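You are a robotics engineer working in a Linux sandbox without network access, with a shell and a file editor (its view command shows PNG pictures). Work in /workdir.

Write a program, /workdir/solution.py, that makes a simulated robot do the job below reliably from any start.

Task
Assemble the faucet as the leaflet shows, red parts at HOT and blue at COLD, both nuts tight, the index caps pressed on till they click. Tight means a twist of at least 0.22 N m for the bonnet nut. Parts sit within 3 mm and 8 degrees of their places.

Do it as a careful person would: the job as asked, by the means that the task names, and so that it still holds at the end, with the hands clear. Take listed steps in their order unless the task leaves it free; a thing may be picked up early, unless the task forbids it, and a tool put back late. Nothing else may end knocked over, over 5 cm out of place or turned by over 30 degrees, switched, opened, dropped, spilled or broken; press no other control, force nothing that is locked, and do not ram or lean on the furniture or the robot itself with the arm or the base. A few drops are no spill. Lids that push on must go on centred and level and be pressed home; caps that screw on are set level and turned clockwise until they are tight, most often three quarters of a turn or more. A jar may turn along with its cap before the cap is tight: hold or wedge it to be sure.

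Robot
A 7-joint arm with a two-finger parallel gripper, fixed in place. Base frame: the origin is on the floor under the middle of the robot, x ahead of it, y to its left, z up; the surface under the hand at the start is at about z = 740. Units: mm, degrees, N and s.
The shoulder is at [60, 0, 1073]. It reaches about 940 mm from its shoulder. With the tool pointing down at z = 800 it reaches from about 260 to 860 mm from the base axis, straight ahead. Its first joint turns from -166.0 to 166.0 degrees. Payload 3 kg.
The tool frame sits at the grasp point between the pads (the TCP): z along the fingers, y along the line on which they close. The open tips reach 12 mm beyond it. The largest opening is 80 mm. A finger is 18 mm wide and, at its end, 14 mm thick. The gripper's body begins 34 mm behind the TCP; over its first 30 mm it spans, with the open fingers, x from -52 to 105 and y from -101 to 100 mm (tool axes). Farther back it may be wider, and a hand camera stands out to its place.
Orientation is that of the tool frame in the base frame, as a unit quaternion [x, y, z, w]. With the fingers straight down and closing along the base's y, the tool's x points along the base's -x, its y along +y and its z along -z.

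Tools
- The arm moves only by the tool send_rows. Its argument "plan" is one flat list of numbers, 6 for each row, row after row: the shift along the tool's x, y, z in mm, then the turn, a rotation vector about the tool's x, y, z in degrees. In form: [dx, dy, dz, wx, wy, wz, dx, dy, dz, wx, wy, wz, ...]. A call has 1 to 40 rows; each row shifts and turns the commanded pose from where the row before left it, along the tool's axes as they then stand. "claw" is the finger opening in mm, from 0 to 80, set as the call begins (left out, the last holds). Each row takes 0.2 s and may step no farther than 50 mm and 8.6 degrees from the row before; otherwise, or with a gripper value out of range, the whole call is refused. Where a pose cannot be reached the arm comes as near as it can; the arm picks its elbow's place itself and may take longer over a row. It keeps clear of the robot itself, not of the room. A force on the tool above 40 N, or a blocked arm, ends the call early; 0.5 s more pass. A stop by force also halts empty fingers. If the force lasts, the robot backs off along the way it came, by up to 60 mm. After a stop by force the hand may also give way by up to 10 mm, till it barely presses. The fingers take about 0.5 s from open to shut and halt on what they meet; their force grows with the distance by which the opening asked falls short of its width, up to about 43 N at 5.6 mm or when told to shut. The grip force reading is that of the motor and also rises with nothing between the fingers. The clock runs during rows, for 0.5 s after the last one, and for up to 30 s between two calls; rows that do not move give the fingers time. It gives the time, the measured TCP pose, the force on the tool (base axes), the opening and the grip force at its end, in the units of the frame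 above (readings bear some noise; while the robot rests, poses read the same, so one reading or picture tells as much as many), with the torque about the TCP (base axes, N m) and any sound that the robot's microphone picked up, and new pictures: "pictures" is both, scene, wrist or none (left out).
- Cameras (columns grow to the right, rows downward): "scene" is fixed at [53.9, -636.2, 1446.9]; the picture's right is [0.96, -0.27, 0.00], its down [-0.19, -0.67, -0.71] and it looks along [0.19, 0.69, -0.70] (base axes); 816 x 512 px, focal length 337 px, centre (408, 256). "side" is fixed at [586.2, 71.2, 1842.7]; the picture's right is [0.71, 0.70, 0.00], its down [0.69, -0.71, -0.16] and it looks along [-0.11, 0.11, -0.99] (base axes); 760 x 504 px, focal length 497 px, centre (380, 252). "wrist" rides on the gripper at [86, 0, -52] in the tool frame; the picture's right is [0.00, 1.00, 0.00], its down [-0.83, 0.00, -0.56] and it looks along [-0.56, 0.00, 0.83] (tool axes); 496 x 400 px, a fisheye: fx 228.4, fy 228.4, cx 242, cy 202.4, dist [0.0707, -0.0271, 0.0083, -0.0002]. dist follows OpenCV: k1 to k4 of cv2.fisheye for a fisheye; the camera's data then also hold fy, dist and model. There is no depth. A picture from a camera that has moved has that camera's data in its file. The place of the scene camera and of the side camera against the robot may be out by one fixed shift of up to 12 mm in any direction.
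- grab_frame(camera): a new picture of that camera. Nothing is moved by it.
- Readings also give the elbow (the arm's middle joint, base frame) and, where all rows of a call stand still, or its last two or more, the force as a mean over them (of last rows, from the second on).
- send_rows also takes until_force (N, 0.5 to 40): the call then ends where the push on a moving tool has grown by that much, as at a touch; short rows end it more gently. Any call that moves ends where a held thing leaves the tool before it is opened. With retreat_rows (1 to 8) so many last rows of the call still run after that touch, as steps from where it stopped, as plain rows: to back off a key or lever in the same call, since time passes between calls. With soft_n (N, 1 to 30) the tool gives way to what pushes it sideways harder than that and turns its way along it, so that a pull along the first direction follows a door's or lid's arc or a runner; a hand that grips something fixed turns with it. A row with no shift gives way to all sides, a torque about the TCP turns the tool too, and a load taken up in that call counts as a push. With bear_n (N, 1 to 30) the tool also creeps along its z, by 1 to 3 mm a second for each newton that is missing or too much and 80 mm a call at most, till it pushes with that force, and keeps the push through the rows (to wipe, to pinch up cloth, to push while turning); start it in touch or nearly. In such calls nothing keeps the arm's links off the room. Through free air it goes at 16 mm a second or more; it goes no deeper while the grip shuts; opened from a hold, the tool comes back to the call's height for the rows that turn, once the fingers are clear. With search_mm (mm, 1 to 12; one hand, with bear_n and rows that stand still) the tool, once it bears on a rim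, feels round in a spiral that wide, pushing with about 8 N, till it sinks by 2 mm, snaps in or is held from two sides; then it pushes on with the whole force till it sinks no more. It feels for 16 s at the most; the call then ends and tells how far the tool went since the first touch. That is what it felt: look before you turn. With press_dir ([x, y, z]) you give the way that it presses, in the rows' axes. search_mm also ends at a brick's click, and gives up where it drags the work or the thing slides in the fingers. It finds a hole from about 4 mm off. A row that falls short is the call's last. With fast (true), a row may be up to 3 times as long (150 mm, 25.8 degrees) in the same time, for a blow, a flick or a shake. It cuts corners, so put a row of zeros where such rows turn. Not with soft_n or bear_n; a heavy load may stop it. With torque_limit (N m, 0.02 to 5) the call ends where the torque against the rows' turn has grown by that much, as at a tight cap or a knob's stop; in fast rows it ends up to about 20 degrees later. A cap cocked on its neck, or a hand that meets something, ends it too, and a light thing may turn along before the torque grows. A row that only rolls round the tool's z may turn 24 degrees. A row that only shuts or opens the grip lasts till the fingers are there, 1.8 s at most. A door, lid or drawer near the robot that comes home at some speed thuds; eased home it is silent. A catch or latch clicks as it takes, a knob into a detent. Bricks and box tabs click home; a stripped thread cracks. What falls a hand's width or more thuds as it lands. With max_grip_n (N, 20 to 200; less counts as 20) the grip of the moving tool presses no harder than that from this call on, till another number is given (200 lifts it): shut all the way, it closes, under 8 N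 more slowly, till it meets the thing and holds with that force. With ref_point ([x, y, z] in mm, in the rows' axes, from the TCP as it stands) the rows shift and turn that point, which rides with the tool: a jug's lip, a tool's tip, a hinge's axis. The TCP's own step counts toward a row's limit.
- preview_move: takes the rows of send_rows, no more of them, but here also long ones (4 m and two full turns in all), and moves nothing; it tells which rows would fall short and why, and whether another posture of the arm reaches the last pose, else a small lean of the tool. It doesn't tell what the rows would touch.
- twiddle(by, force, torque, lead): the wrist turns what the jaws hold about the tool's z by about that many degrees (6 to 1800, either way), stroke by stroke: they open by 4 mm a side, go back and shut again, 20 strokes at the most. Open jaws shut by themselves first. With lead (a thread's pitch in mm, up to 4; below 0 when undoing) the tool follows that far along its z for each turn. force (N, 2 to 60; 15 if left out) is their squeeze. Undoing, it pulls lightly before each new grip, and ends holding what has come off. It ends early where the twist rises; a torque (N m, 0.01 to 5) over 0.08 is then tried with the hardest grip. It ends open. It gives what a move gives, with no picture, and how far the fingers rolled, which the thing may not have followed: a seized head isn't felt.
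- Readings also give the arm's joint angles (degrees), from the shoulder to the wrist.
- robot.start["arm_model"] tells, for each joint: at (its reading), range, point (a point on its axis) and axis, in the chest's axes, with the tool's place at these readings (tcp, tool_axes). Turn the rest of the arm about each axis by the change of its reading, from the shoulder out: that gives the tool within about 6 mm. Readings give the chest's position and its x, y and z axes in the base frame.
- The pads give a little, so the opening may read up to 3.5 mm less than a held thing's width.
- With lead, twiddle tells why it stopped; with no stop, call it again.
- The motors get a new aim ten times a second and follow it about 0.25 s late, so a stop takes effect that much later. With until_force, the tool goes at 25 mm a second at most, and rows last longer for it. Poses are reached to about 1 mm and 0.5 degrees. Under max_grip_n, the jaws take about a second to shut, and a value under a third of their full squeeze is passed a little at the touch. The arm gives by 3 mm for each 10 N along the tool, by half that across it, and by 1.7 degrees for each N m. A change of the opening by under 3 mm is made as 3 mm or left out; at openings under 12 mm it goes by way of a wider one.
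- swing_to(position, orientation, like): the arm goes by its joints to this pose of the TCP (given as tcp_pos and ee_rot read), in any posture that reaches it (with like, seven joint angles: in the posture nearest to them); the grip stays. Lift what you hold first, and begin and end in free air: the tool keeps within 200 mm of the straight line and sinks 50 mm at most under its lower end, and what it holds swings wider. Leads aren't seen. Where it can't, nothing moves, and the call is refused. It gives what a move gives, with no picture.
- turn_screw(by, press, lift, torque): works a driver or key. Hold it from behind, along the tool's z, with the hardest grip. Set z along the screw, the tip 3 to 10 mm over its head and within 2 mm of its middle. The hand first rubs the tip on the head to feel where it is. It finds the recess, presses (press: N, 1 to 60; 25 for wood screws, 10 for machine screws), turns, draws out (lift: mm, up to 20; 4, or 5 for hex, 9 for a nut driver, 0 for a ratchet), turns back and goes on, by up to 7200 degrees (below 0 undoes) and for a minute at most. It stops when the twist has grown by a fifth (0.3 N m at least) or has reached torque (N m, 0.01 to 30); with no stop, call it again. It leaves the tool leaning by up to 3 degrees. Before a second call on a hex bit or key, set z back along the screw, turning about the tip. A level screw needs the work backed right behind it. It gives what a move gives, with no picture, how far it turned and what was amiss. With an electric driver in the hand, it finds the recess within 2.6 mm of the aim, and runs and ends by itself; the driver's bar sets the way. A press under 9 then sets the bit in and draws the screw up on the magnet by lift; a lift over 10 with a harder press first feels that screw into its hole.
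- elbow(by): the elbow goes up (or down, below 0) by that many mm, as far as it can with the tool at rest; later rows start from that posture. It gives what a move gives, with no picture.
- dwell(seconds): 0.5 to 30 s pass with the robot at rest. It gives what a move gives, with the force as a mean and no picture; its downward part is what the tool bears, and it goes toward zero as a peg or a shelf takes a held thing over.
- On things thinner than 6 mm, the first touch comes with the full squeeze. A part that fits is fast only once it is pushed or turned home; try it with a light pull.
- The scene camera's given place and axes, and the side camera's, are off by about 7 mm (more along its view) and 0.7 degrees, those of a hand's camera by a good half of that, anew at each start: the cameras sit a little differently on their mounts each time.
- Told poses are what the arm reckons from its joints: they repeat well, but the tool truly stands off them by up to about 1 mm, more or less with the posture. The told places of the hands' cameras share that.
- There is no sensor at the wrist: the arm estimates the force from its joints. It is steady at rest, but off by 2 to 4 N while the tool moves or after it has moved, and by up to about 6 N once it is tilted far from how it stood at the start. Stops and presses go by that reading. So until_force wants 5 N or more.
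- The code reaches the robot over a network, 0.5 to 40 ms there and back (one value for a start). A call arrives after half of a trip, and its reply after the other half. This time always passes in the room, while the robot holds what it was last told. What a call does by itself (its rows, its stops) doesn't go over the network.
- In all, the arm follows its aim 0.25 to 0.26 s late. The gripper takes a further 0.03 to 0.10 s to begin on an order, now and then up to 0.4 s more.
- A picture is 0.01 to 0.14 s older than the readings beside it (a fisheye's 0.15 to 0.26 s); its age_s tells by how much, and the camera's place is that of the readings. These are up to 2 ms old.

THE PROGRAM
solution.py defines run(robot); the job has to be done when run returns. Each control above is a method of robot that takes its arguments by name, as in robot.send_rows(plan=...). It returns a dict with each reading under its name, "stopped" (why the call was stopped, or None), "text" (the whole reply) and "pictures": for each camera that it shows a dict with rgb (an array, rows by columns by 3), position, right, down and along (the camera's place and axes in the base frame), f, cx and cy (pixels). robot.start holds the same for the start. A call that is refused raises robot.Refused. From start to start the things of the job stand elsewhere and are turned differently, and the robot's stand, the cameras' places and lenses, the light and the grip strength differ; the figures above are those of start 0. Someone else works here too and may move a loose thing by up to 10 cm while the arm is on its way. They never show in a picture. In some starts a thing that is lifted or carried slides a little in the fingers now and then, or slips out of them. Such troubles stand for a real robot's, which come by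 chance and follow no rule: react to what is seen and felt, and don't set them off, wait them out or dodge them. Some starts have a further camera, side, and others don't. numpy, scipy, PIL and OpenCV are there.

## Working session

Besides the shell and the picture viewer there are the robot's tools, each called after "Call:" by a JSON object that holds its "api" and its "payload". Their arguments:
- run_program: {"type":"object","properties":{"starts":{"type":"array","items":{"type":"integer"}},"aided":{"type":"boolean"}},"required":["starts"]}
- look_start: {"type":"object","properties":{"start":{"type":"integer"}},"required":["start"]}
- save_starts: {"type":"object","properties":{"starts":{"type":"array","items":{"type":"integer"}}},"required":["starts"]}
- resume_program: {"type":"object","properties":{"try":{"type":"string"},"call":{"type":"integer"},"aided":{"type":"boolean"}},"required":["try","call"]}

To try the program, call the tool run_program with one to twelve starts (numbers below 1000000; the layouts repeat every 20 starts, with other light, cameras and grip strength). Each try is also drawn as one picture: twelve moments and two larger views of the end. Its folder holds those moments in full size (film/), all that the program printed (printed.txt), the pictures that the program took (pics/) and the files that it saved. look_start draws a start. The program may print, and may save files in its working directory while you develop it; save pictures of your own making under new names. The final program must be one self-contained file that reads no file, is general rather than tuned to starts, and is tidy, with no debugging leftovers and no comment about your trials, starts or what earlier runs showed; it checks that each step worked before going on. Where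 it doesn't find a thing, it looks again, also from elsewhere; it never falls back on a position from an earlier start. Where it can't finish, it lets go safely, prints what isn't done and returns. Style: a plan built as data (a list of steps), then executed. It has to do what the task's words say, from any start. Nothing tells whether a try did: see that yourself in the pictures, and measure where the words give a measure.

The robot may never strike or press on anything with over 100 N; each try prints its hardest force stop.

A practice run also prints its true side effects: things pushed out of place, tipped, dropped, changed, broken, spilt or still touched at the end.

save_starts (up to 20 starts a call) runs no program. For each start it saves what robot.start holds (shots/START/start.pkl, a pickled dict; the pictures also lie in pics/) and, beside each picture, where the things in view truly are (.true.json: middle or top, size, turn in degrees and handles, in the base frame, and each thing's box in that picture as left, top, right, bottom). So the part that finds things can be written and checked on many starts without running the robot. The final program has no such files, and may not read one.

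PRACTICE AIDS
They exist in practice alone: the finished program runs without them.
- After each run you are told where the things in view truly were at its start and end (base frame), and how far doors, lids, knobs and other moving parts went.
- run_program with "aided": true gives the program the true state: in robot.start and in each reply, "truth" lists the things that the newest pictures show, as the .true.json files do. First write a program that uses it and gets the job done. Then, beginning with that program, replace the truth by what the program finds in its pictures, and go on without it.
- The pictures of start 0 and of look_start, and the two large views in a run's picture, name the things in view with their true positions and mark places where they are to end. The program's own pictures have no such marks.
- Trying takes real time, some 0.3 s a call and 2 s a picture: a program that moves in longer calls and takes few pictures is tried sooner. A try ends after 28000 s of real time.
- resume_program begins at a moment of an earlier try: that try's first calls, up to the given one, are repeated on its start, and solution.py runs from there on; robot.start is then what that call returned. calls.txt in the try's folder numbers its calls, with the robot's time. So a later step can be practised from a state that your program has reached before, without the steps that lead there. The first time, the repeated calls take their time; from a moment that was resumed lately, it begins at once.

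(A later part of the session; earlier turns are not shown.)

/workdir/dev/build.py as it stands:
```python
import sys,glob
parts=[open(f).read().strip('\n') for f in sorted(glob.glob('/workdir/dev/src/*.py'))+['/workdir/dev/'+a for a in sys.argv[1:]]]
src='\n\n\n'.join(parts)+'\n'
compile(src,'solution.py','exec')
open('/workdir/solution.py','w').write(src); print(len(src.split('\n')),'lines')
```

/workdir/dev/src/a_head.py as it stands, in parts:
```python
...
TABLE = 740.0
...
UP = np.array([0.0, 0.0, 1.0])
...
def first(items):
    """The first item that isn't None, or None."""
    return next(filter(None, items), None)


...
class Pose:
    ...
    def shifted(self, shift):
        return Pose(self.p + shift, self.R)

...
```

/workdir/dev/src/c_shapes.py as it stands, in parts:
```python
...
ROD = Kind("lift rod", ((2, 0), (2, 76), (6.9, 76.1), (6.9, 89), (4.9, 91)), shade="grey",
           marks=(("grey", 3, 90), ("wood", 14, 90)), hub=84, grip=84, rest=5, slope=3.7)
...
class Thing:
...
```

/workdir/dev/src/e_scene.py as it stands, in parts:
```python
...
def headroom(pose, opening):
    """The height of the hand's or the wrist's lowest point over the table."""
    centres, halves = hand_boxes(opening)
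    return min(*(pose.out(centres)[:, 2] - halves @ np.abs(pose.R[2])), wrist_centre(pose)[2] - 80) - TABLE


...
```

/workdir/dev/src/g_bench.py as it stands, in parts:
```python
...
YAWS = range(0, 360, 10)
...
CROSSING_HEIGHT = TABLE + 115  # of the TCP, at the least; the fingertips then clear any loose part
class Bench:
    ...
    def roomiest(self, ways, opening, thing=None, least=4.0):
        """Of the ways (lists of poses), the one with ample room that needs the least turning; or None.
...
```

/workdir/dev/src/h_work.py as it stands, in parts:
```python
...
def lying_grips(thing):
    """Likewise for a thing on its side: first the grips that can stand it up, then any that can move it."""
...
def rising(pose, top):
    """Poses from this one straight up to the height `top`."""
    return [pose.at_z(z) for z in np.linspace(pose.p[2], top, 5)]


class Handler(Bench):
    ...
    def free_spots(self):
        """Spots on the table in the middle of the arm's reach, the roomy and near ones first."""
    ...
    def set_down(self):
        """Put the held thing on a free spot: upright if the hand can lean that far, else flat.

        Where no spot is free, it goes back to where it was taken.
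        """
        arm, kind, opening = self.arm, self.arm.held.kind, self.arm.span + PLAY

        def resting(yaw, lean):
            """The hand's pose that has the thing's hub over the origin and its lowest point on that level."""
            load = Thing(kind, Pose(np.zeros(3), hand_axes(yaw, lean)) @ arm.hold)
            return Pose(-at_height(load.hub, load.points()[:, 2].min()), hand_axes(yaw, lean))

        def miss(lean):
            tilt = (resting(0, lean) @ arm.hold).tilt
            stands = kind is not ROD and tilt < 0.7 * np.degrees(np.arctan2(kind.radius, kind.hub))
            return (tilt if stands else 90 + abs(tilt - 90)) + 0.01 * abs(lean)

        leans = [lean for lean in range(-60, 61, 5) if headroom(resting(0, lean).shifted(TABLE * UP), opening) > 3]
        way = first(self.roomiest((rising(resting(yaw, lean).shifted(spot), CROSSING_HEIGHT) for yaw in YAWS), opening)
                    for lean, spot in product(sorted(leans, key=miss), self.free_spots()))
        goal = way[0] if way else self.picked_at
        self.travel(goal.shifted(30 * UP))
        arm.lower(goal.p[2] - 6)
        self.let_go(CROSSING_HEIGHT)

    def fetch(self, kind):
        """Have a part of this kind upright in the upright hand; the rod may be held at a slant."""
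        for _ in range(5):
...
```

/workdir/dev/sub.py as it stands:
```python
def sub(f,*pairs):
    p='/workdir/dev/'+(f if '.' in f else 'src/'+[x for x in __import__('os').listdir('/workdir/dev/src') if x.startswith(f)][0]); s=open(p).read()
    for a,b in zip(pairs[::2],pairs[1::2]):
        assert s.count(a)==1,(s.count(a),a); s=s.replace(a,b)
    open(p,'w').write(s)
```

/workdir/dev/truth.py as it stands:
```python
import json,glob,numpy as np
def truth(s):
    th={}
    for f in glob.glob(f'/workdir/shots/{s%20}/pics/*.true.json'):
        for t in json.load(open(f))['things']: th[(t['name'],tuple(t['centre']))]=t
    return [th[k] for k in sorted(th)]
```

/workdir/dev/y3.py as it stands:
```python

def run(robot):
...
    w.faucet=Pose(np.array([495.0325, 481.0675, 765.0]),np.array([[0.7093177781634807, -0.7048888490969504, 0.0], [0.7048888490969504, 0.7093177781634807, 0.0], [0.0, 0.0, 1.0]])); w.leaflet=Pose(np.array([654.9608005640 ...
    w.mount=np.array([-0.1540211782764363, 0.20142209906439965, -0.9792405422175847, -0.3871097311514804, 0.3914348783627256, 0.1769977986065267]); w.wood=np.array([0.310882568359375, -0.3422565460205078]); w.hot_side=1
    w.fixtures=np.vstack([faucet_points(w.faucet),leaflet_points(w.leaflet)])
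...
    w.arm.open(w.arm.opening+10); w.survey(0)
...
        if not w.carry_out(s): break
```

```bash
cd /workdir/dev/src; cat i_job.py; cat ../log.py ../inject.py ../mk.py
```

```text
# ---------------------------------------------------------------- the job

ATTEMPTS = 5
NUT_TWIST = 0.26  # the 0.22 N m asked, and a margin for the noise in the reading
NUT_SQUEEZE = 32  # the pads then slip at about twice that twist, which spares the thread
FREE_STROKES = 5  # of the wrist, that a nut takes before it seats
PALM_LIMIT = TABLE + 79.5  # the lowest TCP height at which the palm clears a seated cartridge's stem
CLEAR_HEIGHT = TABLE + 145  # of the TCP, over the finished faucet


class Worker(Handler):
    """Does the steps of the plan."""

    def place_of(self, step):
        x, y = {"HOT": (0, self.hot_side * NECK_Y), "COLD": (0, -self.hot_side * NECK_Y), "centre": (ROD_HOLE_X, 0)}[step.place]
        return at_height(self.faucet.out([x, y, 0]), step.foot)

    def insert(self, step):
        """Carry the held part over its place and lower it home; where it catches, feel for the way in."""
        arm, kind, place = self.arm, step.kind, self.place_of(step)
        seats = [Pose(place, turn("z", yaw)) @ arm.hold.inverse() for yaw in YAWS]
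        way = self.roomiest(([seat.at_z(max(seat.p[2], PALM_LIMIT))] for seat in seats), kind.width + PLAY, least=1)
        if way is None:
            raise Failed(f"there is no room for the hand at {step.place}")
        seat, home = way[0], seats[0].p[2]
        if self.has_slid(self.look_from(seat.at_z(home + step.mouth - step.foot + 16))):
            raise Failed(f"the {kind.name} slid in the fingers")
        arm.clicks = 0
        bottom = max(home - 2, PALM_LIMIT)
        arm.move(seat.at_z(arm.aim.p[2] - 6))
        for coax in (lambda: arm.lower(bottom), lambda: arm.lower(bottom, step=1, force=10),
                     lambda: arm.feel_down(8, 4), lambda: arm.lower(bottom)):
            coax()
            if arm.pose.p[2] < seat.p[2] + step.slack:
                break
        if not -5 < arm.pose.p[2] - seat.p[2] < step.slack:
            raise Failed(f"the {kind.name} does not go into its place")

    def sits(self, thing):
        """Whether the thing shows in its place: from where the hand is, from straight above or from a slant."""
        above = at_height(thing.pose.p, LOOK_HEIGHT)
        poses = (self.camera_at(above - offset * heading(azimuth(above) + yaw), azimuth(above) + yaw)
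                 for offset, yaw in ((0, 80), (86, 0), (86, 170)))
        views = chain([self.look()], map(self.look_from, poses))
        return any(shows_at(view, thing.kind, thing.pose) for view in views)

    def fit(self, step):
        """Fetch the part, put it in its place, and see that it sits there."""
        seated = Thing(step.kind, Pose(self.place_of(step)))

        def left_there():
            return [thing for thing in self.loose if np.linalg.norm((thing.hub - seated.hub)[:2]) < 20]

        if not (left_there() and self.sits(seated)):
            self.fetch(step.kind)
            self.insert(step)
            self.let_go(CLEAR_HEIGHT)
            if not self.sits(seated):
                raise Failed(f"the {step.kind.name} does not show in its place")
        self.loose = [thing for thing in self.loose if thing not in left_there()]
        self.wanted.remove(step.kind)
        self.fitted.append(seated)

    def grip_nut(self):
        if not self.arm.shut(NUT.width, NUT_SQUEEZE):
            raise Failed("the fingers did not close on the nut")

    def snug(self):
        """One slow stroke that never turns back. True once the nut has, over 60 degrees, stood the twist again and again."""
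        idle = np.mean([self.arm.roll(5) for _ in range(6)])
        self.grip_nut()
        resisted = []
        for index in range(36):
            if self.arm.roll(5) - idle > NUT_TWIST:
                resisted.append(index)
            if len(resisted) > 2 and index >= resisted[0] + 12:
                return True
        return False

    def tighten(self, step):
        """Run the nut down its thread in quick strokes, then turn it on till the pads slip round it."""
        arm, place, opening = self.arm, at_height(self.place_of(step), PALM_LIMIT), NUT.width + PLAY
        start, end = (Pose(place, hand_axes(azimuth(place) + yaw)) for yaw in (TWISTS[1] - 20, TWISTS[0] + 20))
        self.travel(start.shifted(40 * UP), claw=opening)
        try:
            if arm.lower(place[2], step=4) and arm.pose.p[2] > place[2] + 2:
                raise Failed("the hand met something on its way down to the nut")
            for _ in range(FREE_STROKES):
                self.grip_nut()
                arm.move(end, swing=10)
                arm.open(opening)
                arm.move(start, swing=20)
            for _ in range(FREE_STROKES + 2):
                if self.snug():
                    return
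                arm.open(opening)
                arm.move(start, swing=20)
            raise Failed("the nut does not get tight")
        finally:
            arm.open(opening)
            arm.move(arm.aim.at_z(CLEAR_HEIGHT))

    def press(self, step):
        """Press the cap with the closed fingertips till it has clicked and is right down."""
        arm, home = self.arm, self.place_of(step) + (step.kind.height + 12) * UP
        way = self.roomiest(([Pose(home + 14 * UP, hand_axes(yaw))] for yaw in YAWS), 0)
        if way is None:
            raise Failed(f"there is no room for the hand at {step.place}")
        self.travel(way[0], claw=0)
        idle = arm.force[2]
        arm.lower(home[2] - 4, force=5)
        for _ in range(12):
            push = arm.force[2] - idle
            if push > (18 if arm.clicks else 32):
                break
            arm.move(arm.aim.shifted(-2 * UP), step=1)
        down = abs(arm.pose.p[2] - home[2]) < 2.5
        arm.move(arm.aim.at_z(CLEAR_HEIGHT))
        if not (arm.clicks and down):
            raise Failed(f"the {step.kind.name} did not click home")

    def map(self, step):
        self.map_table()

    def withdraw(self, step):
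        self.travel(drawn_in(self.arm.aim.at_z(SURVEY_HEIGHT - 60), 520))

    def carry_out(self, step):
        """Try the step till it has worked; each try begins with an empty hand."""
        for _ in range(ATTEMPTS):
            try:
                if self.arm.held:
                    self.arm.lift(70)
                    self.set_down()
                getattr(self, step.action)(step)
                return True
            except (Failed, self.arm.robot.Refused) as trouble:
                print(f"{step}: {trouble}")
        return False


@dataclass(frozen=True)
class Step:
    action: str
    kind: Kind = None
    place: str = ""
    foot: float = 0.0  # the height of the part's foot once the step is done
    mouth: float = STEM_TOP  # the height at which its foot first meets what takes it
    slack: float = 4.0  # by how much it may feel higher than that and still be home

    def __str__(self):
        return f"{self.action} the {self.kind.name} at {self.place}" if self.kind else self.action


PLAN = [
    Step("map"),
    Step("fit", RED_CARTRIDGE, "HOT", DECK_TOP, mouth=NECK_TOP),
    Step("fit", BLUE_CARTRIDGE, "COLD", DECK_TOP, mouth=NECK_TOP),
    Step("fit", NUT, "HOT", DECK_TOP + 12),
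    Step("tighten", NUT, "HOT", DECK_TOP + 8),
    Step("fit", NUT, "COLD", DECK_TOP + 12),
    Step("tighten", NUT, "COLD", DECK_TOP + 8),
    Step("fit", COLLAR, "HOT", DECK_TOP),
    Step("fit", COLLAR, "COLD", DECK_TOP),
    Step("fit", KNOB, "HOT", DECK_TOP + 28),
    Step("fit", KNOB, "COLD", DECK_TOP + 28),
    Step("fit", RED_CAP, "HOT", DECK_TOP + 59, slack=2),
    Step("press", RED_CAP, "HOT", DECK_TOP + 57),
    Step("fit", BLUE_CAP, "COLD", DECK_TOP + 59, slack=2),
    Step("press", BLUE_CAP, "COLD", DECK_TOP + 57),
    Step("fit", ROD, "centre", SLAB_TOP, mouth=DECK_TOP + 3),
]


def run(robot):
    worker = Worker(robot, [step.kind for step in PLAN if step.action == "fit"])
    for index, step in enumerate(PLAN):
        if not worker.carry_out(step):
            print("Not done:", "; ".join(map(str, PLAN[index:])))
            break
    worker.carry_out(Step("withdraw"))
import pickle, sys, traceback, builtins
_run = run
def run(robot):
    np.set_printoptions(suppress=True, precision=1, linewidth=200)
    STD=('time_s','tcp_pos','ee_rot','ft_force','wrist_torque','opening','grasp_force','joint angles','elbow','joints allow','chest','mean force','stops so far')
    NM={'red valve cartridge':RED_CARTRIDGE,'blue valve cartridge':BLUE_CARTRIDGE,'red index cap':RED_CAP,'blue index cap':BLUE_CAP,'bonnet nut':NUT,'chrome collar':COLLAR,'acrylic knob':KNOB,'lift rod':ROD}
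    out=open('log.txt','w'); calls=[]; W=[]; state={}
    def note(*a): builtins.print(*a,file=out); out.flush()
    def both(*a): builtins.print('[%d]'%(len(calls)-1),*a); note('**',*a)
    globals()['print']=both; globals()['note']=lambda *a: note('**',*a)
    init=Bench.__init__
    def init2(self,*a): W.append(self); init(self,*a)
    Bench.__init__=init2
    read=Arm.read
    def read2(self,r):
        h=self.held
        try: return read(self,r)
        finally: logit(self,r,h)
    def logit(self,r,h):
        f=sys._getframe(2); st=[]
        while f:
            if f.f_code.co_filename==read.__code__.co_filename and f.f_code.co_name not in('run','send','read2','picture','<genexpr>','<listcomp>','<lambda>','carry_out','map'): st.append(f.f_code.co_name)
            f=f.f_back
        ex=[l[:150].replace('the force on the tool changed by as much as was asked','touch').split('; the commanded')[0] for l in r['text'].split('\n') if not l.startswith(STD)]
        hs=''
        if h and r.get('truth'):
            mid=self.hold.out([0,0,h.kind.height/2]); want=self.pose.out(mid); c=[t for t in r['truth'] if NM.get(t['name']) is h.kind]
            if c:
                t=min(c,key=lambda t:np.linalg.norm(t['centre']-want)); d=self.pose.into(t['centre'])-mid; dt=t['tilt']-(self.pose@self.hold).tilt
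                hs='held %s off %s tilt %s/%.0f'%(h.kind.name,d,t['tilt'],dt)
                if self.held and state.get('h') is self.hold and (np.linalg.norm(d-state['d'])>2.2 or abs(dt-state['t'])>2.5): builtins.print('[%d] SLIDE'%len(calls),'<'.join(st[:3]),hs,'was',state['d'],'%.0f'%state['t'])
                state.update(h=self.hold,d=d,t=dt)
        note(len(calls),'%.1f'%r['time_s'],'<'.join(st),self.pose.p,'tw %.0f ln %.0f'%(twist(self.pose),180-self.pose.tilt),'o %.1f/%.0f'%(r['opening'],r['grasp_force']),'F',self.force,'Tz %.2f'%r['wrist_torque'][2],'q3 %.0f'%r['joint angles'][2],hs,'|'.join(ex))
        odd=[e for e in ex if not e.endswith('touch') and 'snap' not in e and ('tighten' not in st or 'open' not in st) and 'raise_elbow' not in st or 'heard' in e and 'snap' not in e or 'limit at' in e]
        if odd: builtins.print('[%d]'%len(calls),'<'.join(st[-3:]),self.pose.p,'|'.join(odd).replace('the tool went since the first touch','search')[:90])
        pic=(r.get('pictures') or {}).get('wrist')
        calls.append(dict(st=st,t=r['time_s'],p=self.pose.p,R=self.pose.R,opening=r['opening'],truth=r.get('truth'),text=ex,held=h and (h.kind.name,self.hold.p,self.hold.R),
            pic=pic and dict(pic,rgb=cv2.imencode('.png',np.asarray(pic['rgb']))[1])))
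    Arm.read=read2
    try: _run(robot)
    except Exception: builtins.print(traceback.format_exc()[-900:])
    w=W[0]
    pickle.dump(dict(calls=calls,mount=w.mount,wood=w.wood,hot=w.hot_side,frame=w.faucet and (w.faucet.p,w.faucet.R),leaflet=w.leaflet and (w.leaflet.p,w.leaflet.R)),open('log.pkl','wb'))
_run0 = run
def run(robot):
    """dev only: drops parts on purpose, to exercise the recovery"""
    rng=np.random.default_rng(int(abs(np.asarray(robot.start['pictures']['wrist']['rgb']).sum())%100000))
    done=set(); insert=Worker.insert
    def insert2(self,step):
        arm=self.arm
        if step in done or rng.random()>P_DROP: done.add(step); return insert(self,step)
        done.add(step); kind=step.kind
        if kind is ROD or rng.random()<0.25:
            goal=Pose(at_height(self.place_of(step),900),arm.aim.R); f=rng.uniform(.3,.8)
            self.travel(Pose(at_height(arm.aim.p+f*(goal.p-arm.aim.p),880 if kind is ROD else 860),arm.aim.R)); how='high'
        else:
            spot=self.free_spots()[0]; lean=rng.choice([40,50,58]); how='lean %d'%lean
            way=self.roomiest(([Pose(at_height(spot,775+kind.grip),hand_axes(y,lean))] for y in rng.permutation(YAWS)[:6]),80)
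            if way: self.travel(way[0])
        held,arm.held=arm.held,None
        arm.send([REST]*4,claw=80); arm.send([REST]*4,claw=0)
        t=robot.grab_frame(camera='scene').get('truth') or []
        print('INJECT',kind.name,how,[(round(x['tilt']),x['centre']) for x in t if kind.name.split()[-1] in x['name'] and kind.name.split()[0] in x['name'] and np.linalg.norm((x['centre']-arm.pose.p)[:2])<250 and x['centre'][2]<795][:2])
        arm.held=held; arm.send([REST])
    Worker.insert=insert2
    _run0(robot)
P_DROP=0.6
"python mk.py RUN first_step [last_step]: build that resumes the plan"
from off import *
r=Run(sys.argv[1]); a=int(sys.argv[2]); b=int(sys.argv[3]) if sys.argv[3:] else 99
L=lambda x:np.asarray(x).tolist()
open('y3.py','w').write(f'''
def run(robot):
    w=Worker(robot,[s.kind for s in PLAN[{a}:] if s.action=="fit"])
    w.faucet=Pose(np.array({L(r.frame.p)}),np.array({L(r.frame.R)})); w.leaflet=Pose(np.array({L(r.leaflet.p)}),np.array({L(r.leaflet.R)}))
    w.mount=np.array({L(r.mount)}); w.wood=np.array({L(r.wood)}); w.hot_side=1
    w.fixtures=np.vstack([faucet_points(w.faucet),leaflet_points(w.leaflet)])
    w.fitted=[Thing(s.kind,Pose(w.place_of(s))) for s in PLAN[:{a}] if s.action=="fit"]
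    w.arm.open(w.arm.opening+10); w.survey(0)
    for s in PLAN[{a}:{b}]:
        if not w.carry_out(s): break
''')
os.system('python build.py y3.py log.py')
```

```bash
cd /workdir; ls runs | tail -30; cat runs/033_*/printed.txt | head -60; cat dev/p.sh; cat dev/off.py
```

```text
026_start108
026_start109
026_start112
026_start113
026_start114
027_start120
027_start121
027_start122
027_start123
027_start124
027_start125
027_start126
027_start127
027_start128
027_start129
028_start125
029_start125
030_start129
031_start130
031_start131
031_start132
031_start133
031_start134
031_start135
031_start136
031_start137
031_start138
031_start139
032_start133
033_start133
[19] fit the blue cartridge at COLD: there is no room to grip the blue cartridge
[47] SLIDE move<lower<set_down held blue cartridge off [ 1.6  0.4 -0.4] tilt 89/4 was [1.5 0.4 0.5] 0
[96] SLIDE move<lower<set_down held blue cartridge off [ 2.4 -0.4  0.2] tilt 88/3 was [ 1.5 -0.1  1.3] -0
[98] fit the blue cartridge at COLD: the blue cartridge cannot be gripped straight
#!/bin/bash
# p.sh RUN from to
awk -v a=$2 -v b=$3 '$1=="**" {if(on)print; next} {on=($1>=a && $1<=b)} on' /workdir/runs/$1*/log.txt | sed 's/<fetch<fit//; s/<fit//; s/<look_from//; s/move<//; s/stopped in row//; s/; the comm.*//; s/ q3 [-0-9]*//; s/  */ /g' | cut -c1-${4:-200}
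"offline helpers"
import sys,glob,json,pickle,os
sys.path.insert(0,'/workdir/dev')
from truth import truth
exec(''.join(open(f).read() for f in sorted(glob.glob('/workdir/dev/src/*.py'))))
np.set_printoptions(suppress=True,precision=2,linewidth=200)
def getpic(f):
    d=json.load(open(f[:-4]+'.json')); d['rgb']=cv2.imread(f)[...,::-1].copy(); return d
def survey(run):
    d=pickle.load(open(run+'/log.pkl','rb')); vs=[]
    for e in d['log']:
        if e['tag']=='sweep': continue
        vs.append(View(e['pic'],e['opening'],np.zeros(6),vs[0].wood if vs else None)); vs[-1].tag=e['tag']; vs[-1].truth=e['truth']
    return vs,Pose(*d['frame'])
def save(im,f='/workdir/dev/v.png'): cv2.imwrite(f,np.clip(im,0,255).astype(np.uint8)[...,::-1])
def overlay(v,k,p,half=50,sc=3,dots=True):
    c=v.project(p.out([0,0,k.height/2])).round().astype(int)
    M=np.array([[-sc,0,(c[0]+half)*sc],[0,-sc,(c[1]+half)*sc]],float)
    im=cv2.warpAffine((255*(v.rgb/255)**.75).astype(np.uint8),M,(2*half*sc,)*2,flags=cv2.INTER_CUBIC)
    if dots:
        px=v.project(p.out(k.outline(p.into(v.camera.p))[0])); px=px[v.sample(v.clear,px)>.99]
        for q in px@M[:,:2].T+M[:,2]: cv2.circle(im,tuple(q.round().astype(int)),1,(0,255,0),-1)
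    return im
def grid(ts,cols):
    ts=list(ts)
    while len(ts)%cols: ts.append(np.zeros_like(ts[0]))
    return np.vstack([np.hstack(ts[i:i+cols]) for i in range(0,len(ts),cols)])
NAMES={'red valve cartridge':RED_CARTRIDGE,'blue valve cartridge':BLUE_CARTRIDGE,'red index cap':RED_CAP,'blue index cap':BLUE_CAP,'bonnet nut':NUT,'chrome collar':COLLAR,'acrylic knob':KNOB,'lift rod':ROD}
ALL=[RED_CARTRIDGE,BLUE_CARTRIDGE,NUT,NUT,COLLAR,COLLAR,KNOB,KNOB,RED_CAP,BLUE_CAP,ROD]
KIND={k.name:k for k in ALL}
class Run:
    def __init__(s,r):
        s.dir=glob.glob('/workdir/runs/'+r+'*')[0] if not r.startswith(('runs','/')) else r
        d=pickle.load(open(s.dir+'/log.pkl','rb')); s.calls=d['calls']; s.mount=d['mount']; s.wood=d['wood']
        s.frame=d['frame'] and Pose(*d['frame']); s.leaflet=d['leaflet'] and Pose(*d['leaflet'])
    def view(s,i):
        c=s.calls[i]; p=dict(c['pic'],rgb=cv2.imdecode(c['pic']['rgb'],1)); v=View(p,c['opening'],s.mount,s.wood); v.truth=c['truth']; v.call=c; v.i=i; return v
    def pics(s,*tags): return [i for i,c in enumerate(s.calls) if c['pic'] and all(t in c['st'] for t in tags)]
def full(v,sc=1,label=''):
    im=cv2.resize((255*(v.rgb[::-1,::-1]/255)**.75).astype(np.uint8),None,fx=sc,fy=sc,interpolation=cv2.INTER_CUBIC); cv2.putText(im,label,(3,14),0,.5,(255,255,0),1); return im
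```

```bash
cd /workdir/dev; ./p.sh 033 0 140 170
```

```text
0 67.7 __init__<__init__<init2 [499.5 569.3 856.5] tw 66 ln 0 o 19.0/0 F [ 0.6 0.6 -1.5] Tz -0.01 
1 68.8 open [499.5 569.3 856.5] tw 66 ln 0 o 28.9/0 F [ 0.6 0.6 -1.5] Tz 0.00 
2 71.3 travel<survey [ 224.5 634.3 1026.9] tw -31 ln 0 o 28.9/0 F [ 0.6 1.1 -1.3] Tz -0.20 
3 72.0 look<survey [ 224.1 634.5 1027.1] tw -31 ln 0 o 28.9/0 F [-0.2 0.6 -1.3] Tz -0.23 
4 74.0 travel<survey [ 435.4 421.8 1026.5] tw -3 ln 0 o 28.9/0 F [-0.1 2.1 1.3] Tz -0.07 
5 74.7 look<survey [ 435.1 421.8 1026.6] tw -3 ln 0 o 28.9/0 F [0.1 0.6 0.8] Tz -0.12 
6 76.7 travel<survey [ 647.4 208.5 1026.5] tw 25 ln 0 o 28.9/0 F [0.6 2.1 0.4] Tz 0.04 
7 77.4 look<survey [ 646.9 208.6 1026.1] tw 25 ln 0 o 28.9/0 F [ 0. 1.4 -0.5] Tz 0.00 
8 83.2 travel<survey<find [ 224.7 635.8 1026.6] tw -31 ln 0 o 28.9/0 F [-0.2 0.9 -0.2] Tz -0.21 
9 83.9 look<survey<find [ 224.3 635.9 1026.5] tw -31 ln 0 o 28.9/0 F [-0.2 0.3 -0.2] Tz -0.26 
10 86.1 travel<survey<find [ 436.1 422.2 1027.7] tw -4 ln 0 o 28.9/0 F [ 0.4 1.3 -0.3] Tz -0.08 
11 86.8 look<survey<find [ 436.1 422.3 1027.6] tw -4 ln 0 o 28.9/0 F [ 0.2 0.9 -0.4] Tz -0.05 
12 88.7 travel<survey<find [ 646.9 210.1 1027.5] tw 25 ln 0 o 28.9/0 F [-0.2 1.1 0.4] Tz -0.13 
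13 89.4 look<survey<find [ 646.8 209.7 1027.3] tw 25 ln 0 o 28.9/0 F [-0.2 -0.2 -0.2] Tz -0.11 
14 95.9 travel<look_at<measure<find [450.6 685.8 881.4] tw 60 ln 0 o 28.9/0 F [ 0.5 -0.1 0.4] Tz -0.18 
15 97.4 look<look_at<measure<find [450.4 685.7 880.1] tw 60 ln 0 o 28.9/0 F [0.4 0.6 0.1] Tz -0.08 
16 99.2 travel<look_at<look_round<measure<find [506.7 568.6 879. ] tw 58 ln 0 o 28.9/0 F [ 0.7 0.6 -0.7] Tz 0.05 
17 99.9 look<look_at<look_round<measure<find [507.2 568.5 879.3] tw 58 ln 0 o 28.9/0 F [ 0.7 1. -0.3] Tz 0.01 
18 102.3 travel<look_at<look_round<measure<find [536. 609.8 880. ] tw 128 ln 0 o 28.9/0 F [ 0. 0.2 -0.7] Tz -0.07 
19 103.0 look<look_at<look_round<measure<find [536.1 609.5 879.7] tw 128 ln 0 o 28.9/0 F [-0.1 0. -0.5] Tz -0.06 
** fit the blue cartridge at COLD: there is no room to grip the blue cartridge
20 108.8 travel<look_at<measure<find [427.4 666.7 878.4] tw 79 ln 0 o 28.9/0 F [0.1 1.4 0.5] Tz -0.04 
21 109.5 look<look_at<measure<find [427. 667. 878.5] tw 79 ln 0 o 28.9/0 F [0. 0.8 0.2] Tz 0.00 
22 111.3 travel<look_at<look_round<measure<find [521.4 576. 879.2] tw 79 ln 0 o 28.9/0 F [ 0. 1.9 -0.5] Tz 0.01 
23 112.0 look<look_at<look_round<measure<find [521.2 575.9 879.2] tw 79 ln 0 o 28.9/0 F [0.3 1.7 0.1] Tz 0.01 
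24 114.4 travel<look_at<look_round<measure<find [470.9 571.8 878.8] tw 5 ln 0 o 28.9/0 F [ 0.1 -0.1 -0.7] Tz -0.02 
25 115.1 look<look_at<look_round<measure<find [470.8 572. 878.9] tw 6 ln 0 o 28.9/0 F [ 0.2 0.3 -0.6] Tz -0.09 
26 119.2 travel<come_down<pick [493. 612.5 791.6] tw 42 ln 0 o 28.9/0 F [0.1 0.6 0.8] Tz -0.06 
27 119.9 look<come_down<pick [492.7 611.8 790.9] tw 42 ln 0 o 28.9/0 F [0.7 0.7 0. ] Tz -0.08 
28 122.3 lower<come_down<pick [492.8 611.9 756.6] tw 42 ln 0 o 28.9/0 F [ 1. 1.6 -0.9] Tz 0.07 
29 123.6 shut<take<pick [492.7 611.9 756.5] tw 42 ln 0 o 18.0/33 F [ 1. 1.4 -0.9] Tz 0.07 
30 124.8 lift<pick [493. 611.9 800.9] tw 42 ln 0 o 18.0/33 F [0.8 1.4 0.3] Tz 0.13 held blue cartridge off [ 3.8 0.1 -10.1] tilt 71/-19 
31 128.5 travel<set_down [431. 276.1 786.7] tw 54 ln 0 o 18.0/34 F [ 0.4 1.5 -0.3] Tz -0.20 held blue cartridge off [ 4.1 -0.1 -9.2] tilt 71/-19 
32 132.5 lower<set_down [430.8 276.7 756.2] tw 54 ln 0 o 18.0/33 F [0.4 1. 0.2] Tz -0.19 held blue cartridge off [ 3.7 -0.3 -9.8] tilt 71/-19 17: touch
33 133.8 open<let_go<set_down [431.6 275.9 756.3] tw 54 ln 0 o 29.9/0 F [ 0.1 0.9 -0.3] Tz -0.18 
34 135.3 let_go<set_down [430.3 275.9 855.1] tw 54 ln 0 o 29.9/0 F [ 1. 1. -0.8] Tz 0.10 
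35 136.5 travel<look_at<measure<find [416.3 362.1 879.4] tw 55 ln 0 o 29.9/0 F [-0.1 -0.1 0.2] Tz 0.05 
36 137.2 look<look_at<measure<find [416.3 361.8 879.3] tw 54 ln 0 o 29.9/0 F [-0.2 0. 0.3] Tz 0.04 
37 139.0 travel<look_at<look_round<measure<find [430.9 233.4 879.2] tw 58 ln 0 o 29.9/0 F [ 0.7 0.6 -0.7] Tz 0.00 
38 139.7 look<look_at<look_round<measure<find [430.8 234.3 879.1] tw 58 ln 0 o 29.9/0 F [ 0.1 0.4 -1. ] Tz 0.00 
39 142.1 travel<look_at<look_round<measure<find [471.1 262.7 878.4] tw 127 ln 0 o 29.9/0 F [1.4 1.2 0.4] Tz -0.07 
40 142.8 look<look_at<look_round<measure<find [470.9 262.9 878.5] tw 127 ln 0 o 29.9/0 F [1.5 1.2 0. ] Tz -0.07 
41 147.6 travel<come_down<pick [430.8 308.1 791.6] tw 51 ln 20 o 19.0/0 F [-0.2 1.1 0. ] Tz 0.05 
42 148.3 look<come_down<pick [430.1 307.8 791.1] tw 51 ln 20 o 19.0/0 F [-0.2 0.6 -0.5] Tz 0.09 
43 150.7 lower<come_down<pick [430.2 307.4 756.9] tw 51 ln 20 o 19.0/0 F [-0.9 2.4 -1.7] Tz 0.24 
44 152.0 shut<take<pick [430.2 307.4 756.8] tw 51 ln 20 o 6.8/33 F [-0.9 2.4 -1.6] Tz 0.25 
45 153.1 lift<pick [430. 308.4 802.2] tw 51 ln 20 o 6.8/33 F [ 0. 1.2 -1.7] Tz -0.04 held blue cartridge off [1.8 0.2 0.5] tilt 90/-0 
46 155.8 travel<set_down [416.1 302.2 790.2] tw 80 ln 15 o 6.8/33 F [-0.8 0.6 1.1] Tz 0.02 held blue cartridge off [1.5 0.4 0.5] tilt 85/0 
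47 159.9 lower<set_down [416.2 303.2 757.3] tw 79 ln 15 o 6.8/33 F [-0.1 0.2 4.4] Tz 0.08 held blue cartridge off [ 1.6 0.4 -0.4] tilt 89/4 
48 161.6 open<let_go<set_down [416.3 303.3 757.3] tw 79 ln 15 o 18.7/0 F [ 0.9 0.7 -0.6] Tz 0.04 
49 163.3 let_go<set_down [415.9 301.6 855.7] tw 80 ln 15 o 18.7/0 F [ 0.1 0.9 -1.1] Tz -0.06 
50 164.3 travel<look_at<measure<find [387.9 351.8 880.3] tw 73 ln 0 o 18.7/0 F [1.1 0.3 0.5] Tz -0.01 
51 165.0 look<look_at<measure<find [388. 351.7 880.2] tw 73 ln 0 o 18.7/0 F [1. 0.4 0.7] Tz -0.01 
52 166.8 travel<look_at<look_round<measure<find [438.5 231.6 879.1] tw 68 ln 0 o 18.7/0 F [0.5 1.7 0.6] Tz -0.06 
53 167.5 look<look_at<look_round<measure<find [438.2 232.5 879. ] tw 68 ln 0 o 18.7/0 F [0.4 1.2 1. ] Tz -0.06 
54 169.7 travel<look_at<look_round<measure<find [471.7 260.5 879.3] tw 128 ln 0 o 18.7/0 F [-0.2 0.5 0.5] Tz 0.05 
55 170.4 look<look_at<look_round<measure<find [471.8 260.5 879.5] tw 128 ln 0 o 18.7/0 F [-0.2 0.5 0.5] Tz 0.06 
56 174.7 travel<come_down<pick [414.8 303.9 791.2] tw 79 ln 20 o 18.7/0 F [-0.4 1.1 -0.4] Tz 0.01 
57 175.4 look<come_down<pick [414.6 303.7 791.2] tw 79 ln 20 o 18.7/0 F [-0.5 1.3 -0.2] Tz 0.01 
58 177.7 lower<come_down<pick [415.2 304.5 757.3] tw 79 ln 20 o 18.7/0 F [-0.4 1.2 -0.2] Tz -0.04 
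59 179.0 shut<take<pick [415.2 304.4 757.2] tw 79 ln 20 o 6.8/33 F [-0.3 1.3 -0.2] Tz -0.04 
60 180.1 lift<pick [414.9 303.9 802.2] tw 79 ln 20 o 6.8/33 F [-0.1 0.6 -1.3] Tz 0.01 held blue cartridge off [1.7 0.1 1.1] tilt 90/-0 
61 183.6 travel<set_down [429.5 282.7 816.2] tw 72 ln 45 o 6.8/33 F [-0.3 1.8 1.1] Tz -0.06 held blue cartridge off [0.9 0.7 1.1] tilt 26/1 
62 187.5 lower<set_down [429.2 283.1 786.9] tw 72 ln 45 o 6.8/33 F [-0.9 1.9 2.5] Tz 0.07 held blue cartridge off [1.7 0.5 1.3] tilt 26/1 17: touch
63 188.8 open<let_go<set_down [429.2 283.1 786.9] tw 72 ln 45 o 18.7/0 F [-1. 1.8 2.4] Tz 0.07 
64 190.1 let_go<set_down [427.9 282.4 854.8] tw 72 ln 45 o 18.7/0 F [-0.5 1.3 1.2] Tz 0.02 
65 191.9 travel<look_at<measure<find [388.8 352.6 878.9] tw 73 ln 0 o 18.7/0 F [ 0.4 1.3 -0.2] Tz 0.05 
66 192.6 look<look_at<measure<find [388.6 352.6 878.8] tw 73 ln 0 o 18.7/0 F [ 0.4 1.2 -0.4] Tz 0.04 
67 194.0 travel<look_at<measure<find [382.6 365.2 878.7] tw 72 ln 0 o 18.7/0 F [-0.4 0.3 -0.1] Tz 0.02 
68 194.7 look<look_at<measure<find [383. 365. 878.9] tw 72 ln 0 o 18.7/0 F [-0.3 0.4 -0.2] Tz 0.02 
69 196.5 travel<look_at<look_round<measure<find [432.3 249.4 879.1] tw 66 ln 0 o 18.7/0 F [-0.5 0.7 1. ] Tz -0.06 
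70 197.2 look<look_at<look_round<measure<find [432.1 249.8 879.1] tw 66 ln 0 o 18.7/0 F [-0.1 0.5 0.9] Tz -0.10 
71 199.4 travel<look_at<look_round<measure<find [466. 278.1 879.1] tw 126 ln 0 o 18.7/0 F [ 0.4 1.1 -0.2] Tz -0.16 
72 200.2 look<look_at<look_round<measure<find [465.8 278. 878.9] tw 125 ln 0 o 18.7/0 F [ 0.3 1.3 -0.3] Tz -0.15 
73 204.8 travel<come_down<pick [414.7 322.5 791.1] tw 67 ln 20 o 18.7/0 F [-0.4 2. -0.4] Tz -0.06 
74 205.5 look<come_down<pick [414.6 322.2 791.1] tw 67 ln 20 o 18.7/0 F [-0.1 1.6 -1.3] Tz -0.11 
75 207.8 lower<come_down<pick [414.9 323.1 757. ] tw 67 ln 20 o 18.7/0 F [-1.2 1.5 -1.2] Tz -0.07 
76 209.1 shut<take<pick [414.9 323.2 757.1] tw 67 ln 20 o 6.8/32 F [-1.3 1.3 -1.2] Tz 0.01 
77 210.2 lift<pick [414.8 323. 801.9] tw 67 ln 20 o 6.8/33 F [-1.1 0.6 -1.5] Tz 0.00 held blue cartridge off [ 1. -0.4 0.7] tilt 90/0 
78 213.7 travel<set_down [429.2 283. 816.6] tw 72 ln 45 o 6.8/34 F [-1.2 1.4 2.5] Tz -0.13 held blue cartridge off [1.3 0.4 1.2] tilt 25/-0 
79 217.6 lower<set_down [428.9 283.1 787.1] tw 72 ln 45 o 6.8/34 F [0.7 1.4 3.4] Tz -0.22 held blue cartridge off [1.8 0.1 1.4] tilt 25/-0 17: touch
80 218.9 open<let_go<set_down [429. 283.1 787.1] tw 72 ln 45 o 18.7/0 F [0.6 1.4 2.5] Tz -0.23 
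81 220.2 let_go<set_down [428.2 283. 855.3] tw 72 ln 45 o 18.7/0 F [-1. 1.4 2.6] Tz -0.12 
82 222.1 travel<look_at<measure<find [387.7 352.8 878.5] tw 73 ln 0 o 18.7/0 F [0.5 1.1 1.1] Tz -0.01 
83 222.8 look<look_at<measure<find [387.8 352.9 878.7] tw 73 ln 0 o 18.7/0 F [0.7 1.2 1.1] Tz -0.01 
84 224.2 travel<look_at<measure<find [382.3 364. 878.6] tw 71 ln 0 o 18.7/0 F [ 0.3 0.5 -0.7] Tz -0.07 
85 224.9 look<look_at<measure<find [382.4 364.1 878.9] tw 71 ln 0 o 18.7/0 F [ 0.2 0.6 -0.6] Tz -0.07 
86 226.8 travel<look_at<look_round<measure<find [432.3 249.3 879.5] tw 66 ln 0 o 18.7/0 F [-0.2 1.7 0.6] Tz -0.13 
87 227.5 look<look_at<look_round<measure<find [432.4 249.3 879.5] tw 66 ln 0 o 18.7/0 F [-0.4 1.4 0.6] Tz -0.12 
88 229.7 travel<look_at<look_round<measure<find [465.8 277.6 878.7] tw 126 ln 0 o 18.7/0 F [-0.4 1.4 -0.5] Tz 0.10 
89 230.4 look<look_at<look_round<measure<find [465.7 277.5 878.7] tw 126 ln 0 o 18.7/0 F [-0.5 1.3 -0.6] Tz 0.10 
90 234.9 travel<come_down<pick [413.9 321.9 791.1] tw 67 ln 20 o 18.7/0 F [1. 1.5 0.8] Tz -0.15 
91 235.6 look<come_down<pick [413.7 321.8 791.1] tw 67 ln 20 o 18.7/0 F [0.9 1.3 0.8] Tz -0.15 
92 238.0 lower<come_down<pick [413.8 322. 756.9] tw 67 ln 20 o 18.7/0 F [-0.3 1.4 -0.8] Tz 0.00 
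93 239.3 shut<take<pick [413.8 322. 756.9] tw 67 ln 20 o 6.8/33 F [-0.3 1.7 -0.6] Tz 0.00 
94 240.4 lift<pick [413.9 321.8 802.1] tw 67 ln 20 o 6.8/33 F [0.2 0.8 0. ] Tz -0.24 held blue cartridge off [ 1.5 -0.3 0.2] tilt 90/0 
95 242.7 travel<set_down [416.3 301.6 791.2] tw 80 ln 15 o 6.8/33 F [-0.1 0. 0.1] Tz -0.18 held blue cartridge off [ 1.5 -0.1 1.3] tilt 84/-0 
96 246.8 lower<set_down [415.7 302.9 757.8] tw 80 ln 15 o 6.8/33 F [-2. 0.9 4.2] Tz 0.03 held blue cartridge off [ 2.4 -0.4 0.2] tilt 88/3 
97 248.3 open<let_go<set_down [415.6 303. 757.7] tw 80 ln 15 o 18.7/0 F [-0.1 1.1 -1.1] Tz -0.01 
98 250.0 let_go<set_down [415.6 301.8 855.8] tw 80 ln 15 o 18.7/0 F [-0.7 0. -1.1] Tz 0.14 
** fit the blue cartridge at COLD: the blue cartridge cannot be gripped straight
99 251.0 travel<look_at<measure<find [387.5 351.1 880.2] tw 73 ln 0 o 18.7/0 F [-0.3 0.9 -1. ] Tz -0.21 
100 251.7 look<look_at<measure<find [387.7 350.8 880. ] tw 73 ln 0 o 18.7/0 F [-0.2 0.9 -0.9] Tz -0.21 
101 253.7 travel<look_at<look_round<measure<find [439. 233.2 880.1] tw 68 ln 0 o 18.7/0 F [0.7 1.5 0.7] Tz -0.13 
102 254.4 look<look_at<look_round<measure<find [438.9 233.4 879.2] tw 68 ln 0 o 18.7/0 F [0.7 1.1 0.9] Tz -0.09 
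103 256.6 travel<look_at<look_round<measure<find [471.9 261.5 879.3] tw 128 ln 0 o 18.7/0 F [-1.8 0.1 0.1] Tz 0.15 
104 257.3 look<look_at<look_round<measure<find [472.3 261.3 879.9] tw 127 ln 0 o 18.7/0 F [-0.9 0.2 0. ] Tz 0.17 
105 261.6 travel<come_down<pick [414.7 303.9 790.9] tw 79 ln 20 o 18.7/0 F [-1.1 0.9 -0.6] Tz 0.01 
106 262.3 look<come_down<pick [415.1 303.8 791. ] tw 80 ln 20 o 18.7/0 F [-1.1 0.7 -1.1] Tz 0.05 
107 264.6 lower<come_down<pick [415.3 304.1 757.7] tw 79 ln 20 o 18.7/0 F [-0.8 0.6 -0.3] Tz 0.09 
108 265.9 shut<take<pick [415.3 304. 757.7] tw 79 ln 20 o 6.8/34 F [-0.9 0.7 -0.2] Tz 0.09 
109 267.0 lift<pick [415.1 303.9 802.5] tw 79 ln 20 o 6.8/33 F [-0.3 0.3 -1.5] Tz -0.14 held blue cartridge off [ 0.8 -0.1 1.7] tilt 86/-4 
110 270.7 travel<set_down [428.2 281.9 815.9] tw 73 ln 45 o 6.8/33 F [-1.7 1.4 2.1] Tz 0.02 held blue cartridge off [ 0.7 -0.3 2.3] tilt 21/-4 
111 274.5 lower<set_down [429.1 282.1 787.8] tw 73 ln 45 o 6.8/33 F [0.4 1. 1.3] Tz 0.10 held blue cartridge off [ 0.8 -0.3 2.1] tilt 22/-3 16: touch
112 275.6 open<let_go<set_down [429.1 282.1 787.8] tw 73 ln 45 o 18.7/0 F [0.4 1.1 0.6] Tz 0.10 
113 276.9 let_go<set_down [428.6 281.6 855.2] tw 73 ln 45 o 18.7/0 F [-0.2 2. 1.5] Tz -0.06 
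114 278.7 travel<look_at<measure<find [388.1 351. 879.1] tw 73 ln 0 o 18.7/0 F [-0.2 0.8 -0.4] Tz -0.03 
115 279.4 look<look_at<measure<find [387.2 351.9 879. ] tw 73 ln 0 o 18.7/0 F [-0.2 0.4 0.1] Tz -0.01 
116 281.7 travel<come_down<pick [431.6 273.6 836.5] tw 74 ln 0 o 18.7/0 F [-0.4 0.4 0.2] Tz -0.17 
117 282.4 look<come_down<pick [431.3 273.4 836.4] tw 74 ln 0 o 18.7/0 F [-0.5 0.3 -0.1] Tz -0.17 
118 285.4 lower<come_down<pick [431.6 273. 791.1] tw 74 ln 0 o 18.7/0 F [-0.2 0.8 -0.1] Tz -0.01 
119 286.7 shut<take<pick [431.6 273. 791.1] tw 74 ln 0 o 7.1/33 F [-0.3 1. 0.2] Tz -0.01 
120 287.8 lift<pick [431.2 273.4 835.5] tw 74 ln 0 o 7.1/33 F [ 0.3 0.7 -0.2] Tz -0.06 held blue cartridge off [ 0.3 -0. 0.4] tilt 0/-0 
121 288.5 look<pick [431.3 273.6 835.3] tw 74 ln 0 o 7.1/33 F [ 0.1 0.7 -0.2] Tz -0.06 held blue cartridge off [0.5 0.1 0.2] tilt 0/-0 
122 290.7 travel<insert [531.1 444.7 867. ] tw 77 ln 0 o 7.1/33 F [-0.3 1.5 -0.4] Tz 0.08 held blue cartridge off [ 0.6 -0.1 -0.1] tilt 0/-0 
123 291.4 look<insert [531.2 444.2 867. ] tw 77 ln 0 o 7.1/33 F [-0.3 1.3 -0.4] Tz 0.06 held blue cartridge off [ 0.2 -0.3 -0.1] tilt 0/-0 
124 292.2 insert [531.1 444.3 861. ] tw 77 ln 0 o 7.1/33 F [-0.1 1.7 0.4] Tz 0.10 held blue cartridge off [ 0.3 -0.3 -0.1] tilt 0/-0 
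125 295.3 lower<insert [531.5 444.2 837.8] tw 77 ln 0 o 7.1/33 F [-0.2 1.3 2.3] Tz 0.09 held blue cartridge off [ 0. -0. -0.3] tilt 0/-0 
126 296.6 open<let_go [531.5 444.2 836.6] tw 77 ln 0 o 19.0/0 F [-0.3 1.5 0.2] Tz 0.12 
127 297.7 let_go [531.8 444. 884.9] tw 77 ln 0 o 19.0/0 F [-0.2 1.8 -0.5] Tz 0.02 
128 298.4 look<sits [531.9 444.2 884.9] tw 77 ln 0 o 19.0/0 F [-0.4 1.6 -0.2] Tz 0.02 
```

```bash
cd /workdir/dev; cat sub.py; head -5 ../runs/033_*/calls.txt; ls ../runs/033_*; grep -n " 67\.7\| 67\.[0-9]" ../runs/031_start133/calls.txt | head; tail -22 ../solution.py | head -3; cat y3.py | cut -c1-160
```

```text
def sub(f,*pairs):
    p='/workdir/dev/'+(f if '.' in f else 'src/'+[x for x in __import__('os').listdir('/workdir/dev/src') if x.startswith(f)][0]); s=open(p).read()
    for a,b in zip(pairs[::2],pairs[1::2]):
        assert s.count(a)==1,(s.count(a),a); s=s.replace(a,b)
    open(p,'w').write(s)
1 0.8 s send_rows
2 3.5 s send_rows
3 4.2 s send_rows
4 6.2 s send_rows
5 6.9 s send_rows
calls.txt
film
film.png
log.pkl
log.txt
pics
printed.txt
solution.py
43:43 67.7 s send_rows
            if f.f_code.co_filename==read.__code__.co_filename and f.f_code.co_name not in('run','send','read2','picture','<genexpr>','<listcomp>','<lambda>','carry_out','map'): st.append(f.f_code.co_name)
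            f=f.f_back
        ex=[l[:150].replace('the force on the tool changed by as much as was asked','touch').split('; the commanded')[0] for l in r['text'].split('\n') if not l.startswith(STD)]

def run(robot):
    w=Worker(robot,[s.kind for s in PLAN[2:] if s.action=="fit"])
    w.faucet=Pose(np.array([495.0325, 481.0675, 765.0]),np.array([[0.7093177781634807, -0.7048888490969504, 0.0], [0.7048888490969504, 0.7093177781634807, 0.0],
    w.mount=np.array([-0.1540211782764363, 0.20142209906439965, -0.9792405422175847, -0.3871097311514804, 0.3914348783627256, 0.1769977986065267]); w.wood=np.ar
    w.fixtures=np.vstack([faucet_points(w.faucet),leaflet_points(w.leaflet)])
    w.fitted=[Thing(s.kind,Pose(w.place_of(s))) for s in PLAN[:2] if s.action=="fit"]
    w.arm.open(w.arm.opening+10); w.survey(0)
    for s in PLAN[2:3]:
        if not w.carry_out(s): break
```

```bash
cd /workdir/dev; python - <<'E'
from sub import sub
sub('h','''        """Put the held thing on a free spot: upright if the hand can lean that far, else flat.

        Where no spot is free, it goes back to where it was taken.
        """''','''        """Put the held thing on a free spot: upright if the hand can lean that far, else flat.

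        If flat, then with room for the grip that stands it up. Where no spot is free, it goes back where it was.
        """''',
'''        def miss(lean):
            tilt = (resting(0, lean) @ arm.hold).tilt
            stands = kind is not ROD and tilt < 0.7 * np.degrees(np.arctan2(kind.radius, kind.hub))
            return (tilt if stands else 90 + abs(tilt - 90)) + 0.01 * abs(lean)

        leans = [lean for lean in range(-60, 61, 5) if headroom(resting(0, lean).shifted(TABLE * UP), opening) > 3]
        way = first(self.roomiest((rising(resting(yaw, lean).shifted(spot), CROSSING_HEIGHT) for yaw in YAWS), opening)
                    for lean, spot in product(sorted(leans, key=miss), self.free_spots()))
''','''        def miss(lean):
            tilt = (resting(0, lean) @ arm.hold).tilt
            stands = kind is not ROD and tilt < np.degrees(np.arctan2(1.4 * kind.radius, kind.height)) + 5
            return (tilt if stands else 90 + abs(tilt - 90)) + 0.01 * abs(lean)

        def ways(lean, regrip, spot):
            for yaw in YAWS:
                pose = resting(yaw, lean).shifted(spot)
                _, next_poses = next(lying_grips(Thing(kind, pose @ arm.hold)))
                yield rising(pose, CROSSING_HEIGHT) + (next_poses if regrip and miss(lean) >= 90 else [])

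        leans = [lean for lean in range(-60, 61, 5) if headroom(resting(0, lean).shifted(TABLE * UP), opening) > 3]
        choices = product(sorted(leans, key=miss), (True, False), self.free_spots())
        way = first(self.roomiest(ways(*choice), opening) for choice in choices)
''')
E
python - <<'E'
import numpy as np
for n,r,h,hub in (('cart',9.5,64,11),('cap',9.4,15,7.5),('nut',18.1,20,10),('collar',24.5,26,13),('knob',25.2,34,17)):
    print(n, 0.7*np.degrees(np.arctan2(r,hub)), np.degrees(np.arctan2(1.4*r,h))+5, np.degrees(np.arctan2(r,h/2)))
E
```

```text
cart 28.57055871241711 16.739685737135993 16.534837857345156
cap 35.990221265137805 46.261555982916406 51.41460180733972
nut 42.75596917367548 56.71716869668283 61.07995596239355
collar 43.43432168047688 57.83723614332472 62.049030972109826
knob 39.1973908066212 51.05846210584874 55.99627258088743
```

```bash
cd /workdir/dev; python - <<'E'
from sub import sub
sub('h','tilt < np.degrees(np.arctan2(1.4 * kind.radius, kind.height)) + 5','tilt < 0.7 * np.degrees(np.arctan2(kind.radius, kind.height / 2))')
E
python mk.py 031_start133 2 3
```

```text
1438 lines
```

Call:
{"api": "resume_program", "payload": {"try": "031_start133", "call": 43, "aided": true}}

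```text
start 133: the program ran to its end; ended at 181 s after 59 calls; force stops 0; side effects: none; picture: runs/034_start133/film.png
truly, at the start (base frame, mm): red valve cartridge middle [274.0, 611.0, 772.0], turned -92.0 degrees; chrome collar middle [367.0, 456.0, 753.0], turned -4.0 degrees; acrylic knob middle [635.0, 321.0, 757.0], turned 171.0 degrees; blue valve cartridge middle [495.0, 590.0, 772.0], turned -98.0 degrees; chrome collar middle [471.0, 387.0, 753.0], turned 24.0 degrees; acrylic knob middle [780.0, 338.0, 757.0], turned -149.0 degrees; lift rod middle [758.0, 245.0, 790.0], turned -76.0 degrees; bonnet nut middle [250.0, 502.0, 750.0], turned -88.0 degrees; red index cap middle [569.0, 171.0, 747.0], turned -168.0 degrees; bonnet nut middle [478.0, 660.0, 750.0], turned 65.0 degrees; blue index cap middle [544.0, 315.0, 747.0], turned 59.0 degrees
truly, at the end (base frame, mm): red valve cartridge middle [459.0, 517.0, 819.0], turned -112.0 degrees; chrome collar middle [367.0, 456.0, 753.0], turned -4.0 degrees; acrylic knob middle [635.0, 321.0, 757.0], turned 171.0 degrees; blue valve cartridge middle [531.0, 445.0, 819.0], turned -53.0 degrees; chrome collar middle [471.0, 387.0, 753.0], turned 24.0 degrees; acrylic knob middle [780.0, 338.0, 757.0], turned -149.0 degrees; lift rod middle [758.0, 245.0, 790.0], turned -76.0 degrees; bonnet nut middle [250.0, 502.0, 750.0], turned -88.0 degrees; red index cap middle [569.0, 171.0, 747.0], turned -168.0 degrees; bonnet nut middle [478.0, 660.0, 750.0], turned 65.0 degrees; blue index cap middle [544.0, 315.0, 747.0], turned 59.0 degrees; leaflet middle [724.0, 640.0, 873.0], turned -50.0 degrees; rod block middle [756.0, 245.0, 755.0], turned -76.0 degrees
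[40] SLIDE move<travel<set_down held blue cartridge off [-0.7 -0.1  1.6] tilt 2/-3 was [ 0.6 -0.1  0.2] -0
```

```bash
cd /workdir/dev; python build.py log.py
```

```text
1427 lines
```

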